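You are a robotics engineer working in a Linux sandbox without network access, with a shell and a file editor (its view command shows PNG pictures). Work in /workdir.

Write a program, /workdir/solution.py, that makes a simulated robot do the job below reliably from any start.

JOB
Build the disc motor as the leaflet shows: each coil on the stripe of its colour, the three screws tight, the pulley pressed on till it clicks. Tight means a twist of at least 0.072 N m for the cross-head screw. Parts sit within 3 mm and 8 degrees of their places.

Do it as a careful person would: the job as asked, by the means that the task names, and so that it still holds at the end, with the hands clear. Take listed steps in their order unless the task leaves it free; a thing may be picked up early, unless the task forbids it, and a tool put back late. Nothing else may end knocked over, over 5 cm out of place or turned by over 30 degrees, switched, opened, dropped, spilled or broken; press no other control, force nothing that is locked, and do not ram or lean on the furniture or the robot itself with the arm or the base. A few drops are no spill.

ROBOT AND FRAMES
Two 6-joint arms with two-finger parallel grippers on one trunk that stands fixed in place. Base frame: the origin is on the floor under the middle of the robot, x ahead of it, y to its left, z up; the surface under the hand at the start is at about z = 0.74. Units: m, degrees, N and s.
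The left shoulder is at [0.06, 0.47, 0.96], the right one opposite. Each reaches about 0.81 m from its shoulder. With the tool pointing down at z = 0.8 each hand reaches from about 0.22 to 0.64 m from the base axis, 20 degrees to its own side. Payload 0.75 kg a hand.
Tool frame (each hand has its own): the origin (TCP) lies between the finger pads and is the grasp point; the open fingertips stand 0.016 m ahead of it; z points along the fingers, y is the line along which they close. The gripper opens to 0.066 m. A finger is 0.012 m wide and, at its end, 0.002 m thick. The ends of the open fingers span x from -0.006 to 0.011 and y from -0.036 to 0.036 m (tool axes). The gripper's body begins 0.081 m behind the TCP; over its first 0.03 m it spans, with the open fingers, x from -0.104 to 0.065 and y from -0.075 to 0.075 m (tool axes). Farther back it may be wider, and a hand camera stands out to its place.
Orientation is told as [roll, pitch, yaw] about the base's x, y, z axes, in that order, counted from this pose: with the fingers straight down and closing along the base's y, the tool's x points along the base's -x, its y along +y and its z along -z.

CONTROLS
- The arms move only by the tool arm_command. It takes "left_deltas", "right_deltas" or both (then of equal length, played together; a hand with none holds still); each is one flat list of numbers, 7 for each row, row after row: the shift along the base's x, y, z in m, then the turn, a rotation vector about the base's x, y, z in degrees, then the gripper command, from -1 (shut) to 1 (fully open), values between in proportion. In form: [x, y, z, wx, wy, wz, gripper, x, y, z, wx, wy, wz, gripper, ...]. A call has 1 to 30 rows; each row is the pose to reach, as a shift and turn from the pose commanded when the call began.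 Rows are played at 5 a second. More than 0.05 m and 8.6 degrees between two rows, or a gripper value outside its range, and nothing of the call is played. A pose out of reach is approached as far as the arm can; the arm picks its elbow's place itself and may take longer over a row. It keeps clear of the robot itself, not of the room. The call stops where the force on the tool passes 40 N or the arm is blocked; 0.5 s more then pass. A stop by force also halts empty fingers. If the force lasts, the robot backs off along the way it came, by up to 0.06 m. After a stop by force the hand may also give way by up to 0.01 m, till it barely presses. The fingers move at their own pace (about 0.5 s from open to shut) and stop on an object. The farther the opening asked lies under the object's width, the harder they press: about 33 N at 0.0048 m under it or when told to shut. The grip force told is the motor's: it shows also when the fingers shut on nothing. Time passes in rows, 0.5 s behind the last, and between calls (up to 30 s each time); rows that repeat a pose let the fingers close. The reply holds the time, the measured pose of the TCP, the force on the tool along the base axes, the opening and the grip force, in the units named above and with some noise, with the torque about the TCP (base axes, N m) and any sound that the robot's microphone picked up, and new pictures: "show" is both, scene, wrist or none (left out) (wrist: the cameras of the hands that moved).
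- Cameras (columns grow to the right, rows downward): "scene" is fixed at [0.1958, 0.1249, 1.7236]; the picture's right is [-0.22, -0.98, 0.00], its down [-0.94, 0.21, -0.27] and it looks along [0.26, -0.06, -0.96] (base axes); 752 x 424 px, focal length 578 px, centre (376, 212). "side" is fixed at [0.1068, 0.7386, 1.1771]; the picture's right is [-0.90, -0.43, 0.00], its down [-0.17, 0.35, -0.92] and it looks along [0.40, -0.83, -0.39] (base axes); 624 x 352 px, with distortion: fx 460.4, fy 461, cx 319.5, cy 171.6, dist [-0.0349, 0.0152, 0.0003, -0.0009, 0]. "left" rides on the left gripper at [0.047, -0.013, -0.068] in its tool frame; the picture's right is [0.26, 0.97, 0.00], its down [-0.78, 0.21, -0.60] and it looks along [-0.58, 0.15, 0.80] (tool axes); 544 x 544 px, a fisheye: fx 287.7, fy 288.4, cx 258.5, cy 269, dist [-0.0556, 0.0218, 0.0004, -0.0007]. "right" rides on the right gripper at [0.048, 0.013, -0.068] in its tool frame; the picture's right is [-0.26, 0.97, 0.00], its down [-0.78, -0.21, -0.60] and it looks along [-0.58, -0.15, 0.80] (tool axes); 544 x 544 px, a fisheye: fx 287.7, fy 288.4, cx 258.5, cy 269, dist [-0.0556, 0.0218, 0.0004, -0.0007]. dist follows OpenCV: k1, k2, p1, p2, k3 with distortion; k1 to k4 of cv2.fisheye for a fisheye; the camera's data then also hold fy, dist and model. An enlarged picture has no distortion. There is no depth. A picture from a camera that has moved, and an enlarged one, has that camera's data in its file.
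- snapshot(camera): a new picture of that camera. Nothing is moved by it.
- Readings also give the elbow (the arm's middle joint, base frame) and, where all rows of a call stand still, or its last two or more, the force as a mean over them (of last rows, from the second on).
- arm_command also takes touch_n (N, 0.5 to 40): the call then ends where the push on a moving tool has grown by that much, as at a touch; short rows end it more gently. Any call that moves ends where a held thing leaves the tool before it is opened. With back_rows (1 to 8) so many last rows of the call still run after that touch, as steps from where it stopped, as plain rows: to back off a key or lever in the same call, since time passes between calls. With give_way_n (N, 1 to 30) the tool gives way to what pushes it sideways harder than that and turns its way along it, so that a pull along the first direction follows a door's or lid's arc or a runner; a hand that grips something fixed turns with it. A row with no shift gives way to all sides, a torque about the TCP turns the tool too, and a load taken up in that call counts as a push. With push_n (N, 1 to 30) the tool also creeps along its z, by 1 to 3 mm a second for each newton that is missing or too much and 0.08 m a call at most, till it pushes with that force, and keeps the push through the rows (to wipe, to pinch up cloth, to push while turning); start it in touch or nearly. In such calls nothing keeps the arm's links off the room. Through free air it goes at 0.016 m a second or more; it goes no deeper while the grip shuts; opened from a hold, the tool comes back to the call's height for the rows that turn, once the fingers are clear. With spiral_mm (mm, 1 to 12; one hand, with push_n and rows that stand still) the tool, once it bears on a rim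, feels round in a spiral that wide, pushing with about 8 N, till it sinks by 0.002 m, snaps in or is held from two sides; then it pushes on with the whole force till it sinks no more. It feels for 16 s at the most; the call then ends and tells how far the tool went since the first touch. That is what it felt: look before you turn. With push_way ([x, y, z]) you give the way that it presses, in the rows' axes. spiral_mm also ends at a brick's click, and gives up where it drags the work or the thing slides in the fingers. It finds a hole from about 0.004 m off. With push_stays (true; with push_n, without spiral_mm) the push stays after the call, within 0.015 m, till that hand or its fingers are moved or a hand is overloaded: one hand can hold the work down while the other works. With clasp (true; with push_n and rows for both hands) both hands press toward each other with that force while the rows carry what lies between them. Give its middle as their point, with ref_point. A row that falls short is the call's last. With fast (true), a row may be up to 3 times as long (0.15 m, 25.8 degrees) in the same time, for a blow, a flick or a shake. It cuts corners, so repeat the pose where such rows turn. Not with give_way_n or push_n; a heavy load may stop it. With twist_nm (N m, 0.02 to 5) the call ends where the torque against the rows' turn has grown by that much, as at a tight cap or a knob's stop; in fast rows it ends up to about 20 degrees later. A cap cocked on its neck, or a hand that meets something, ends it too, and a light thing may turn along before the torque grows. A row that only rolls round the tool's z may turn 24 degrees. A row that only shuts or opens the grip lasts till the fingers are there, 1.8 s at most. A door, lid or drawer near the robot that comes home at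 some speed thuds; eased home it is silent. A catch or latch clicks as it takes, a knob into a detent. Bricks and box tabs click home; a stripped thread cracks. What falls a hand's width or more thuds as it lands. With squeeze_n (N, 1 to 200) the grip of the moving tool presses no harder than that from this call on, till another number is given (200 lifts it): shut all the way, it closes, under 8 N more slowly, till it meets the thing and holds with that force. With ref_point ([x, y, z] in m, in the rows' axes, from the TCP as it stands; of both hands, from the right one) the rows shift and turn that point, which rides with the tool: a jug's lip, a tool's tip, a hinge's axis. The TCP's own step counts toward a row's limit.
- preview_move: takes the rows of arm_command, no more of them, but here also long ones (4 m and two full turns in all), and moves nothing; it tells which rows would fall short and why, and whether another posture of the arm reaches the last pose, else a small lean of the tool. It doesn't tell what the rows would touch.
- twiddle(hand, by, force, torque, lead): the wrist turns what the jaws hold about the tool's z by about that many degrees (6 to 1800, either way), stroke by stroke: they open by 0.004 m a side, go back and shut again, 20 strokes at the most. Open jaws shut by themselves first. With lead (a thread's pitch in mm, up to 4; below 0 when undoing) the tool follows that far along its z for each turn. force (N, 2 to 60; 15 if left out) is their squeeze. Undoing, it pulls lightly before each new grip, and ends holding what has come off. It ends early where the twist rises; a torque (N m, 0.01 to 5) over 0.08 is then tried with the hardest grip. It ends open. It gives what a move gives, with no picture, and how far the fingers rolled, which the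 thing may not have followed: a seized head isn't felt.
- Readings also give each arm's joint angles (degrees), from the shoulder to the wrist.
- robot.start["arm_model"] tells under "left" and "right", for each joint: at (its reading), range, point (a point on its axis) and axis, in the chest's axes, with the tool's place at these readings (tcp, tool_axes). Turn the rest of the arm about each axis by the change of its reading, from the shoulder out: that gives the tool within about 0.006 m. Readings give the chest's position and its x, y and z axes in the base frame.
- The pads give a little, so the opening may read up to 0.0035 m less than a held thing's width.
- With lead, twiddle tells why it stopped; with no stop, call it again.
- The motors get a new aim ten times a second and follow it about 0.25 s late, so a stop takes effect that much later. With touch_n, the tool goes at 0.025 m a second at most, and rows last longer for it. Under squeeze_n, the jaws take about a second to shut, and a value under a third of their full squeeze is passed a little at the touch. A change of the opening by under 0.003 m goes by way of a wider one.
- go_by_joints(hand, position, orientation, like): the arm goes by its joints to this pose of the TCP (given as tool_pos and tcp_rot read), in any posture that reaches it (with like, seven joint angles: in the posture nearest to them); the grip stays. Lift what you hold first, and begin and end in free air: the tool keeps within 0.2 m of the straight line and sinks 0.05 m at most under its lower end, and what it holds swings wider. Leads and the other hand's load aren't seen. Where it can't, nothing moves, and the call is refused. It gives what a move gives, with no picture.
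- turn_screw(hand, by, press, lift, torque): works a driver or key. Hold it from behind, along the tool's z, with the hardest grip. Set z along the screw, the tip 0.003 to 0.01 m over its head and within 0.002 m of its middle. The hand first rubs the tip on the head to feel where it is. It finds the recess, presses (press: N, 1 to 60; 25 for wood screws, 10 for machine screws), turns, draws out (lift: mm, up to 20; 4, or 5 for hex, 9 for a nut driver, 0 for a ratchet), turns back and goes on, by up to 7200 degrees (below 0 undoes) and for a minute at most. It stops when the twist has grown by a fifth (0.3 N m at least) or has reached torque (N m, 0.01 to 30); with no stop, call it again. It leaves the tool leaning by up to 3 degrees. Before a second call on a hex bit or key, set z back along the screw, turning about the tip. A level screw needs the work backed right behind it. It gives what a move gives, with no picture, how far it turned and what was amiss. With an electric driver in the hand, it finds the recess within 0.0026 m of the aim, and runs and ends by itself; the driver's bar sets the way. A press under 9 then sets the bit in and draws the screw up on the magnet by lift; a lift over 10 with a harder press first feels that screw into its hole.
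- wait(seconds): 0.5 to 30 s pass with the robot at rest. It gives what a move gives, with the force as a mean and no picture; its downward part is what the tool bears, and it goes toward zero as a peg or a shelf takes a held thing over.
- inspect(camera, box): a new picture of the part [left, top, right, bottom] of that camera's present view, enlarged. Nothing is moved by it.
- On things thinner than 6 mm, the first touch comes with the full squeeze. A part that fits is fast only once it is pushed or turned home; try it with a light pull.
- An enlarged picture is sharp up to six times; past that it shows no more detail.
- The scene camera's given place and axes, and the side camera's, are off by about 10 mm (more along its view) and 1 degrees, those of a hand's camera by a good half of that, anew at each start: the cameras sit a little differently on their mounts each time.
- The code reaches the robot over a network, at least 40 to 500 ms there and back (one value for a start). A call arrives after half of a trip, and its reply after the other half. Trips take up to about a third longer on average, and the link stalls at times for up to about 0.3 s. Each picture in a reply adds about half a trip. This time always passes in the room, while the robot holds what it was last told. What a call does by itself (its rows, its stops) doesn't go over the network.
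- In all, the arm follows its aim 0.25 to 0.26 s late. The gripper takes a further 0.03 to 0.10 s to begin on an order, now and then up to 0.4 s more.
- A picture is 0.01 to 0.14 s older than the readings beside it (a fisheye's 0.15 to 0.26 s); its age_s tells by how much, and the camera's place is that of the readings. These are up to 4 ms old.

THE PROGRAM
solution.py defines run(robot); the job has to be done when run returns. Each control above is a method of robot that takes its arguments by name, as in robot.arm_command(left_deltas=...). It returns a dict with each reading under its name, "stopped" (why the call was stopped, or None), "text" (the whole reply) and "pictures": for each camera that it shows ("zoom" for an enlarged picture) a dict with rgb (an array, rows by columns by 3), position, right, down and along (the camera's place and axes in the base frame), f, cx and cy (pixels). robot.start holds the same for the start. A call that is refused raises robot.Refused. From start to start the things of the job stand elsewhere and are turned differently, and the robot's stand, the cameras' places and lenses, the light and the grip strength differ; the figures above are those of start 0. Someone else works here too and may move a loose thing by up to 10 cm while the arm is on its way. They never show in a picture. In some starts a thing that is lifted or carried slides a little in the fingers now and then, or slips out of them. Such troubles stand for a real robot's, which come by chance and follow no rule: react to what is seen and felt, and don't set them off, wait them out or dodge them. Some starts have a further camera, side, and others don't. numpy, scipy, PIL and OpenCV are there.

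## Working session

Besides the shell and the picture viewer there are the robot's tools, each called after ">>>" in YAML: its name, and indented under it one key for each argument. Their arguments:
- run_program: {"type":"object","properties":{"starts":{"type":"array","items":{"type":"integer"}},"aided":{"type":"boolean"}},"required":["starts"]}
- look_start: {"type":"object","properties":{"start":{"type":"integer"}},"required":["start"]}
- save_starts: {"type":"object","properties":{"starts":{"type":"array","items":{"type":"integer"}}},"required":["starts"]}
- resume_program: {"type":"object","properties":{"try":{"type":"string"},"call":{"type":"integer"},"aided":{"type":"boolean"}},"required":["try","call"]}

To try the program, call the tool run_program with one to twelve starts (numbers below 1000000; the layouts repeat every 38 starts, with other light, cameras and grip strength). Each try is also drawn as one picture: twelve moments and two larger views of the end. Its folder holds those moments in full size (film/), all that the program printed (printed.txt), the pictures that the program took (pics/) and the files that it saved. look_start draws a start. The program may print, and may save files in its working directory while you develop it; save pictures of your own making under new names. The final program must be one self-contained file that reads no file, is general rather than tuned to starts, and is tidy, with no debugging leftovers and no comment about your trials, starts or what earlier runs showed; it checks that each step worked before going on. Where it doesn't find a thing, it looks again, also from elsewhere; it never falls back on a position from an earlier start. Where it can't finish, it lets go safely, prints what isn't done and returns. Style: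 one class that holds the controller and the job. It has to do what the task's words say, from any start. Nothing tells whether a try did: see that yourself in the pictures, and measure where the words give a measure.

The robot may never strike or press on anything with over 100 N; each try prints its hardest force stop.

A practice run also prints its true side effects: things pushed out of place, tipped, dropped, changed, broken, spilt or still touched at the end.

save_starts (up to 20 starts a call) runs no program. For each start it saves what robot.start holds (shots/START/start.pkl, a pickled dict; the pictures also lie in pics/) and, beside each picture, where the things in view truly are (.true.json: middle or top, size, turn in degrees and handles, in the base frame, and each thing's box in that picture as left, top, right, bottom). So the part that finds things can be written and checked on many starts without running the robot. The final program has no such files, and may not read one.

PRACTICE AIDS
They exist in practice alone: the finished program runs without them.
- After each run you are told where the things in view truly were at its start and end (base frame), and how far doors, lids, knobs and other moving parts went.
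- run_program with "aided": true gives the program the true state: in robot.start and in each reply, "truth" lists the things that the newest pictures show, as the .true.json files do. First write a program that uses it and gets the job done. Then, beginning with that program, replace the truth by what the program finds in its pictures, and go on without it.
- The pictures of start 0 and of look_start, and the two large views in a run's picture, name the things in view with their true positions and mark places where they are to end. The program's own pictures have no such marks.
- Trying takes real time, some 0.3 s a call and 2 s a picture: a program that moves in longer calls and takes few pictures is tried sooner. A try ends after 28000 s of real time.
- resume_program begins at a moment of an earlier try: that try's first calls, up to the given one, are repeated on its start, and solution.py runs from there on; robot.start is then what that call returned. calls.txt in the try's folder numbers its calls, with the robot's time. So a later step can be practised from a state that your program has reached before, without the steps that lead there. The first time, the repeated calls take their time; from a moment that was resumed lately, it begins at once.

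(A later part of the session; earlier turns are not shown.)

View /workdir/v/a.png

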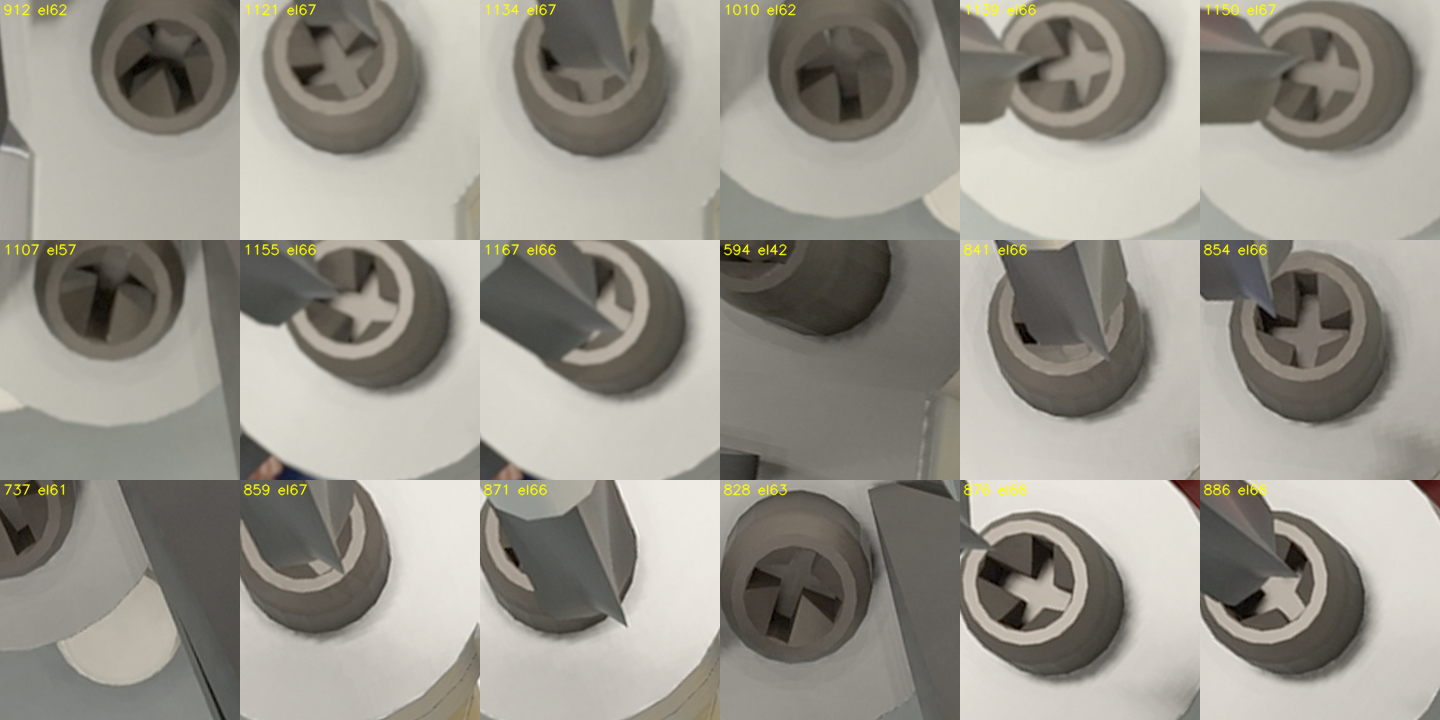

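```bash
cd /workdir && cat src/b_view.py; grep -n "def screw_shape" -B1 -A16 src/d_kit.py; grep -n "def head_shape" -A6 src/d_kit.py; grep -n "def driver_shape" -A14 src/d_kit.py
```

```text
# ---------------------------------------------------------------------------------------------------- pictures

ANY, RED, YELLOW, BLUE, ORANGE, BRASS, DARK, WIRE, PLAIN, GREEN = range(10)


def make_view(picture, white):
    """A picture with its lens, the told place of its camera and the believed one. White is the board's colour."""
    u, _, vt = np.linalg.svd(np.c_[picture["right"], picture["down"], picture["along"]])
    told = pose(u @ vt, np.array(picture["position"]) * 1000)
    rgb = np.array(picture["rgb"], np.float32)
    return Record(rgb=cv2.GaussianBlur(rgb, (0, 0), 0.8), told=told, at=told, white=white, screens=np.zeros((0, 3, 3)),
                  focal=np.array([picture["f"], picture.get("fy", picture["f"])], float),
                  centre=np.array([picture["cx"], picture["cy"]], float) - 0.5, size=np.array(rgb.shape[1::-1]),
                  fisheye=picture.get("model") == "fisheye", dist=np.r_[picture.get("dist", []), np.zeros(4)][:4])


def view_with(view, **changes):
    return Record(**{**vars(view), **changes})


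def bend(view, r):
    k, square = view.dist, r * r
    return r * (1 + square * (k[0] + square * (k[1] + square * (k[2] + square * k[3])))) if view.fisheye else r


def project(view, points):
    c = (np.asarray(points, float) - view.at[:3, 3]) @ view.at[:3, :3]
    side = np.maximum(np.hypot(c[..., 0], c[..., 1]), 1e-9)
    r = np.arctan2(side, c[..., 2]) if view.fisheye else side / np.maximum(c[..., 2], 1e-3)
    return c[..., :2] * (bend(view, np.minimum(r, 1.8)) / side)[..., None] * view.focal + view.centre


def rays(view, pixels):
    q = (np.asarray(pixels, float) - view.centre) / view.focal
    r = seen = np.maximum(np.linalg.norm(q, axis=-1), 1e-9)
    for _ in range(5):
        r = r * seen / bend(view, r)
    theta = r if view.fisheye else np.arctan(r)
    return np.concatenate([q * (np.sin(theta) / seen)[..., None], np.cos(theta)[..., None]], -1) @ view.at[:3, :3].T


def on_level(view, pixels, z):
    d = rays(view, pixels)
    return view.at[:3, 3] + d * ((z - view.at[2, 3]) / np.minimum(d[..., 2], -1e-3))[..., None]


def in_frame(view, pixels, margin=4):
    inside = np.all((pixels >= margin) & (pixels <= view.size - 1 - margin), axis=-1)
    if view.fisheye:
        inside &= np.linalg.norm(pixels - view.centre, axis=-1) < view.focal[0] - margin
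    return inside


def sample(image, pixels):
    """The image's values at a two-dimensional array of pixels."""
    return cv2.remap(image, np.asarray(pixels, np.float32), None, cv2.INTER_LINEAR, borderMode=cv2.BORDER_REPLICATE)


def suits(rgb, paint):
    """How well colours (1 is the board's grey) suit a paint, from 0 to 1."""
    r, g, b = rgb[..., 0], rgb[..., 1], rgb[..., 2]
    top = np.maximum(np.maximum(r, g), b) + 0.05
    if paint == RED:
        return ramp((r - g) / top, 0.2, 0.42) * ramp((g - b) / top, 0.22, 0.1)
    if paint == YELLOW:
        return ramp((g - b) / top, 0.15, 0.4) * ramp(g / (r + 0.02), 0.62, 0.72) * ramp(r / (g + 0.02), 0.8, 0.95)
    if paint == BLUE:
        return ramp((b - g) / top, 0.12, 0.3) * ramp((b - r) / top, 0.2, 0.4)
    if paint == ORANGE:
        return ramp((r - g) / top, 0.22, 0.36) * ramp((g - b) / top, 0.12, 0.22)
    if paint == BRASS:
        return ramp((g - b) / top, 0.15, 0.35)
    if paint == DARK:
        return ramp(top, 0.95, 0.65) * ramp((g - r) / top, 0.45, 0.25)
    if paint == WIRE:
        return ramp((g - b) / top, 0.05, 0.2) * ramp((r - g) / top, 0.05, 0.22)
    if paint == PLAIN:
        return ramp((top - np.minimum(np.minimum(r, g), b)) / top, 0.42, 0.25)
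    if paint == GREEN:
        return ramp((g - r) / top, 0.3, 0.5) * ramp((b - r) / top, 0.2, 0.4) * ramp((b - g) / top, 0.25, 0.1)
    return np.ones_like(r)


# ---------------------------------------------------------------------------------------------------- shapes


def ring(radius, z, n=32, at=(0, 0), half=(99, 99)):
    """Points on a level circle, cut off by a rectangle of the given half sizes."""
    a = np.arange(n) * 2 * np.pi / n
    way = np.c_[np.cos(a), np.sin(a)]
    reach = np.minimum(radius, (np.array(half) / np.maximum(abs(way), 1e-9)).min(1))
    return np.c_[at[:2] + reach[:, None] * way, np.full(n, float(z))]


def oblong(x0, x1, y0, y1, z):
    return np.array([[x0, y0, z], [x1, y0, z], [x1, y1, z], [x0, y1, z]], float)


def surface(faces=(), paint=ANY):
    """A shape: painted triangles, and edges with the normals and paints of the faces on their two sides."""
    faces = np.reshape(faces, (-1, 3, 3))
    faces = faces[np.linalg.norm(np.cross(faces[:, 1] - faces[:, 0], faces[:, 2] - faces[:, 0]), axis=1) > 1e-6]
    return Record(faces=faces, paint=np.full(len(faces), paint), ends=np.zeros((0, 2, 3)), normals=np.zeros((0, 2, 3)),
                  sides=np.zeros((0, 2), int), sharp=np.zeros(0, bool))


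def edges(a, b, normals, sides, sharp):
    keep, out = np.linalg.norm(a - b, axis=1) > 1e-6, surface()
    out.ends, out.normals = np.stack([a, b], 1)[keep], np.stack(normals, 1)[keep]
    out.sides, out.sharp = np.tile(sides, (keep.sum(), 1)), np.broadcast_to(sharp, keep.shape)[keep]
    return out


def joined(*shapes):
    return Record(**{key: np.concatenate([getattr(s, key) for s in shapes]) for key in vars(shapes[0])})


def placed(shape, t):
    return Record(**{**vars(shape), "faces": apply(t, shape.faces), "ends": apply(t, shape.ends),
                     "normals": shape.normals @ t[:3, :3].T})


def loft(rings, paints, quiet=()):
    """Rings run anticlockwise, from the underside round the outside to the top; quiet ones show only in outline."""
    v = np.array(rings, float)
    w = np.roll(v, -1, axis=1)
    normal = unit(np.cross(w[1:] - v[:-1], v[1:] - w[:-1]))
    paints, pieces = np.broadcast_to(paints, len(v) - 1), []
    for k, paint in enumerate(paints):
        pieces.append(surface([np.stack([v[k], w[k], w[k + 1]], 1), np.stack([v[k], w[k + 1], v[k + 1]], 1)], paint))
        before = np.roll(normal[k], 1, axis=0)
        crease = (before * normal[k]).sum(1)
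        if crease.min() < 0.99999:
            pieces.append(edges(v[k], v[k + 1], (before, normal[k]), (paint, paint), crease < 0.5))
    for k in range(len(v)):
        lo, hi = max(k - 1, 0), min(k, len(v) - 2)
        pieces.append(edges(v[k], w[k], (normal[hi], normal[lo]), (paints[hi], paints[lo]), k not in quiet))
    return joined(*pieces)


def lathe(profile, paints, n=32, at=(0, 0), quiet=(0,)):
    return loft([ring(r, z, n, at) for r, z in profile], paints, quiet)


def block(x0, x1, y0, y1, z0, z1, paint=ANY):
    x, y = (x0 + x1) / 2, (y0 + y1) / 2
    return loft([oblong(x, x, y, y, z0), oblong(x0, x1, y0, y1, z0), oblong(x0, x1, y0, y1, z1), oblong(x, x, y, y, z1)],
                paint)


def mark(v, paint, around):
    """A flat four-cornered mark on a surface that faces up."""
    up = np.tile(UP, (4, 1))
    return joined(surface([v[[0, 1, 2]], v[[0, 2, 3]]], paint), edges(v, np.roll(v, -1, 0), (up, up), (paint, around), True))


def outline(shape, eye, step):
    """Points about a step apart on the edges that an eye may see, as edge numbers and shares of their length."""
    sight = unit(eye - shape.ends.mean(1))
    facing = np.einsum("ikj,ij->ik", shape.normals, sight)
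    used = np.flatnonzero((facing[:, 0] * facing[:, 1] < 0) | (shape.sharp & (facing.min(1) > 0.08)))
    length = np.linalg.norm(np.cross(shape.ends[used, 1] - shape.ends[used, 0], sight[used]), axis=1)
    run = np.r_[0, np.cumsum(length)]
    marks = np.arange(step / 2, run[-1], step)
    k = np.searchsorted(run, marks) - 1
    return used[k], (marks - run[k]) / length[k]


def cast(faces, eye, ways):
    """For each ray from the eye, the distance to the first face that it meets, and that face's number."""
    a, b, c = (faces[:, k] - eye for k in range(3))
    normal = np.cross(b - a, c - a)
    level = (a * normal).sum(1)
    front = np.flatnonzero(level < 0)
    a, b, c, normal, level = a[front], b[front], c[front], normal[front], level[front]
    inside = np.ones((len(ways), len(front)), bool)
    for p, q in ((a, b), (b, c), (c, a)):
        inside &= ways.astype(np.float32) @ unit(np.cross(p, q)).T.astype(np.float32) <= 1e-7
    i, j = np.nonzero(inside)
    reach = level[j] / np.minimum((ways[i] * normal[j]).sum(1), -1e-12)
    order = np.argsort(-reach)
    far, hit = np.full(len(ways), np.inf), np.zeros(len(ways), int)
    far[i[order]], hit[i[order]] = reach[order], front[j[order]]
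    return far, hit


def unhidden(faces, eye, points):
    far = np.linalg.norm(points - eye, axis=1)
    return cast(faces, eye, (points - eye) / far[:, None])[0] > far - 0.6


# ---------------------------------------------------------------------------------------------------- fitting


def trace(shape, at, view, search, count):
    """Points on the edges of a shape as a view should show them, each with the steps in colour found across it."""
    eye = apply(inv(at), view.at[:3, 3])
    edge, share = outline(shape, eye, 0.5)
    along = shape.ends[edge, 1] - shape.ends[edge, 0]
    local = shape.ends[edge, 0] + share[:, None] * along
    pixels = project(view, apply(at, local))
    keep = np.flatnonzero(in_frame(view, pixels))
    keep = keep[np.linspace(0, len(keep) - 1, min(len(keep), int(1.6 * count))).astype(int)]
    keep = keep[unhidden(np.r_[shape.faces, apply(inv(at), view.screens)], eye, local[keep])]
    if len(keep) < 8:
        return None
    edge, local, pixels = edge[keep], local[keep], pixels[keep]
    along = unit(project(view, apply(at, local + 0.05 * unit(along[keep]))) - pixels)
    across = np.c_[along[:, 1], -along[:, 0]]
    steps = np.arange(-search - 4, search + 5)
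    grid = pixels[:, None] + steps[None, :, None] * across[:, None]
    profile = sum(sample(view.rgb, grid + k * along[:, None]) for k in (-1.5, 0, 1.5)) / 3
    slope = (profile[:, 2:] - profile[:, :-2]) / np.sqrt((profile[:, 1:-1].mean(2, keepdims=True) + 25) / 125)
    grey = slope.mean(2)
    step = np.sqrt(grey ** 2 + 2 * ((slope - grey[..., None]) ** 2).mean(2))
    left, mid, right = step[:, 2:-4], step[:, 3:-3], step[:, 4:-2]
    peak = (mid >= left) & (mid > right)
    found = steps[4:-4] + np.where(peak, 0.5 * (left - right) / np.minimum(left - 2 * mid + right, -1e-6), 0)
    strength = np.where(peak, mid ** 2 / (mid ** 2 + 64), 0)
    sides = np.where(np.einsum("ikj,ij->ik", shape.normals[edge], eye - local) > 0, shape.sides[edge], ANY)
    odds = np.ones_like(strength)
    for k, part in enumerate((profile[:, 7:-1], profile[:, 1:-7])):
        for paint in set(sides[:, k]) - {ANY}:
            odds[sides[:, k] == paint] *= suits(part[sides[:, k] == paint] / view.white, paint)
    return Record(view=view, edge=edge, share=share[keep], local=local, pixels=pixels, across=across, found=found,
                  search=search, strength=strength * (0.15 + 0.85 * odds))


def pulls(traced, at, spread):
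    """How strongly each step in colour draws its point when the shape is at this pose, and how far off it is."""
    moved = ((project(traced.view, apply(at, traced.local)) - traced.pixels) * traced.across).sum(1)
    miss = traced.found - moved[:, None]
    return traced.strength * np.exp(-0.5 * (miss / spread) ** 2), miss


def slopes(traced, at):
    points = apply(at, traced.local)
    moved = project(traced.view, points + 0.01 * np.r_[np.zeros((1, 3)), np.eye(3)][:, None])
    d = ((moved[1:] - moved[0]) * traced.across).sum(2).T * 100
    return np.c_[d, np.cross(points - at[:3, 3], d)]


def fit(shape, guess, views, firm, searches, count=200, prior=None):
    """The pose at which a shape's edges lie on those in the views, held by a prior. Searches tells, pass by pass,
    how many mm from the guess they are looked for."""
    at, prior = guess, guess if prior is None else prior
    for search in searches:
        traces = [trace(shape, at, view, int(np.clip(search * view.focal[0] / np.linalg.norm(at[:3, 3] - view.at[:3, 3]), 3, 60)),
                        count) for view in views]
        traces = [t for t in traces if t]
        if not traces:
            return Record(at=guess, score=0.0, count=0, info=np.zeros((6, 6)))
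        rates = [slopes(t, at) for t in traces]
        for share in np.geomspace(1 / 2, 1 / 7, 6):
            info, push = np.zeros((6, 6)), np.zeros(6)
            for traced, rate in zip(traces, rates):
                spread = max(0.8, traced.search * share)
                pull, miss = pulls(traced, at, spread)
                total = pull.sum(1)
                weighted = rate.T / (total + 0.15) * min(1.0, 120 / len(total)) / spread ** 2
                info += weighted * total @ rate
                push += weighted @ (pull * miss).sum(1)
            at = nudge(at, np.linalg.solve(info + firm, push + firm @ offset(prior, at)))
    support = np.concatenate([pulls(t, at, max(1.0, t.search / 7))[0].max(1) for t in traces])
    return Record(at=at, score=support.mean(), count=len(support), info=info)


def likeness(shape, at, view):
    """How well the colours in a view suit a shape's paints inside its outline, and stop there."""
    pixels = project(view, apply(at, shape.faces[:, 0]))
    middle, half = (pixels.max(0) + pixels.min(0)) / 2, np.ptp(pixels, axis=0) * 0.6
    pixels = middle + half * grid_of(np.linspace(-1, 1, 20), np.linspace(-1, 1, 20), 0)[..., :2]
    rgb, ways = sample(view.rgb, pixels).reshape(-1, 3) / view.white, rays(view, pixels).reshape(-1, 3)
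    far, hit = cast(apply(at, shape.faces), view.at[:3, 3], ways)
    seen = cast(view.screens, view.at[:3, 3], ways)[0] >= np.minimum(far, np.linalg.norm(at[:3, 3] - view.at[:3, 3]))
    good, count = 0.0, 10.0
    for paint in set(shape.paint) - {ANY}:
        inside, suited = seen & np.isfinite(far) & (shape.paint[hit] == paint), suits(rgb, paint)
        good += suited[inside].sum()
        count += inside.sum() + suited[seen & np.isinf(far)].sum() * (paint not in (PLAIN, DARK))
    return good / count


def best_fit(shape, guesses, views, firm, searches, count=200, merit=None):
    """Fits many guesses roughly, and fewer and fewer of them more finely. Firm may be a function of the guess, and merit
    gives a fit its score where the edges alone shouldn't."""
    tries = [Record(prior=guess, at=guess, firm=firm(guess) if callable(firm) else firm) for guess in guesses]
    for search in searches:
        rough = count if search == searches[-1] else count // 2
        for one in tries:
            vars(one).update(vars(fit(shape, one.at, views, one.firm, (search,), rough, one.prior)))
            one.score = merit(one) if merit and views else one.score
        tries = sorted(tries, key=lambda one: -one.score)[:max(2, len(tries) // 2)]
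    return tries[0]
57-
58:def screw_shape():
59-    return lathe([(0, -10), (2, -10), (2.5, -9.5), (2.5, 5.8)] + HEAD, ANY, 24, quiet=(0, 2, 3, 5, 6, 9))
60-
61-
62-def head_shape():
63-    return lathe([(0, 5.8)] + HEAD, ANY, 24, quiet=(0, 2, 3, 6))
64-
65-
66-def rotor_shape():
67-    shaft = lathe([(0, -31), (3.2, -31), (4.2, -30), (4.2, -22), (8, -22), (8, -4), (50, -4), (50, 0), (10.7, 0),
68-                   (10.7, 11.4), (4.2, 11.4), (4.2, 34.4), (3.8, 34.9), (3.8, 52), (2.8, 53), (0, 53)],
69-                  [ANY] * 5 + [DARK] * 3 + [ANY] * 7, 40, quiet=(0, 15))
70-    return joined(shaft, *(lathe([(9.1, 0), (9.1, 1), (0, 1)], ANY, 16, polar(38.1, 45 * k)) for k in range(8)))
71-
72-
73-def lug_shape():
74-    """One of the plate's arms, from the underside of its hole."""
62:def head_shape():
63-    return lathe([(0, 5.8)] + HEAD, ANY, 24, quiet=(0, 2, 3, 6))
64-
65-
66-def rotor_shape():
67-    shaft = lathe([(0, -31), (3.2, -31), (4.2, -30), (4.2, -22), (8, -22), (8, -4), (50, -4), (50, 0), (10.7, 0),
68-                   (10.7, 11.4), (4.2, 11.4), (4.2, 34.4), (3.8, 34.9), (3.8, 52), (2.8, 53), (0, 53)],
98:def driver_shape():
99-    """The screwdriver, tip down, from the middle of its length. Its blades lie along x and y."""
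100-    way = ring(1, 0)
101-    squarish = way / (abs(way) ** 2.72).sum(1, keepdims=True) ** (1 / 2.72) * (1.05, 1, 1)
102-    shaft = [way * r + UP * z for r, z in ((0, -46.4), (1, -46.4), (3, -42.7), (3, -31.5), (3, -3.2))]
103-    handle = [squarish * r + UP * z for r, z in ((11.6, -3.2), (13.1, -1.2), (12.2, 3.8), (12.2, 7.4), (13.5, 11), (15.3, 17),
104-                                                 (15.95, 25), (16, 39.3), (15.2, 42.3), (9.7, 45.9), (0, 47.9))]
105-    return loft(shaft + handle, [ANY, DARK, DARK, ANY] + [RED] * 4 + [DARK] * 4 + [RED] * 3, (0, 1, 2, 5, 6, 7, 9, 10, 11, 13, 14, 15))
106-
107-
108-BOARD_EDGES = (-170, 110, -285, 285)  # in the frame of the base
109-
110-
111-def board_shape():
112-    x0, x1, y0, y1 = BOARD_EDGES
```

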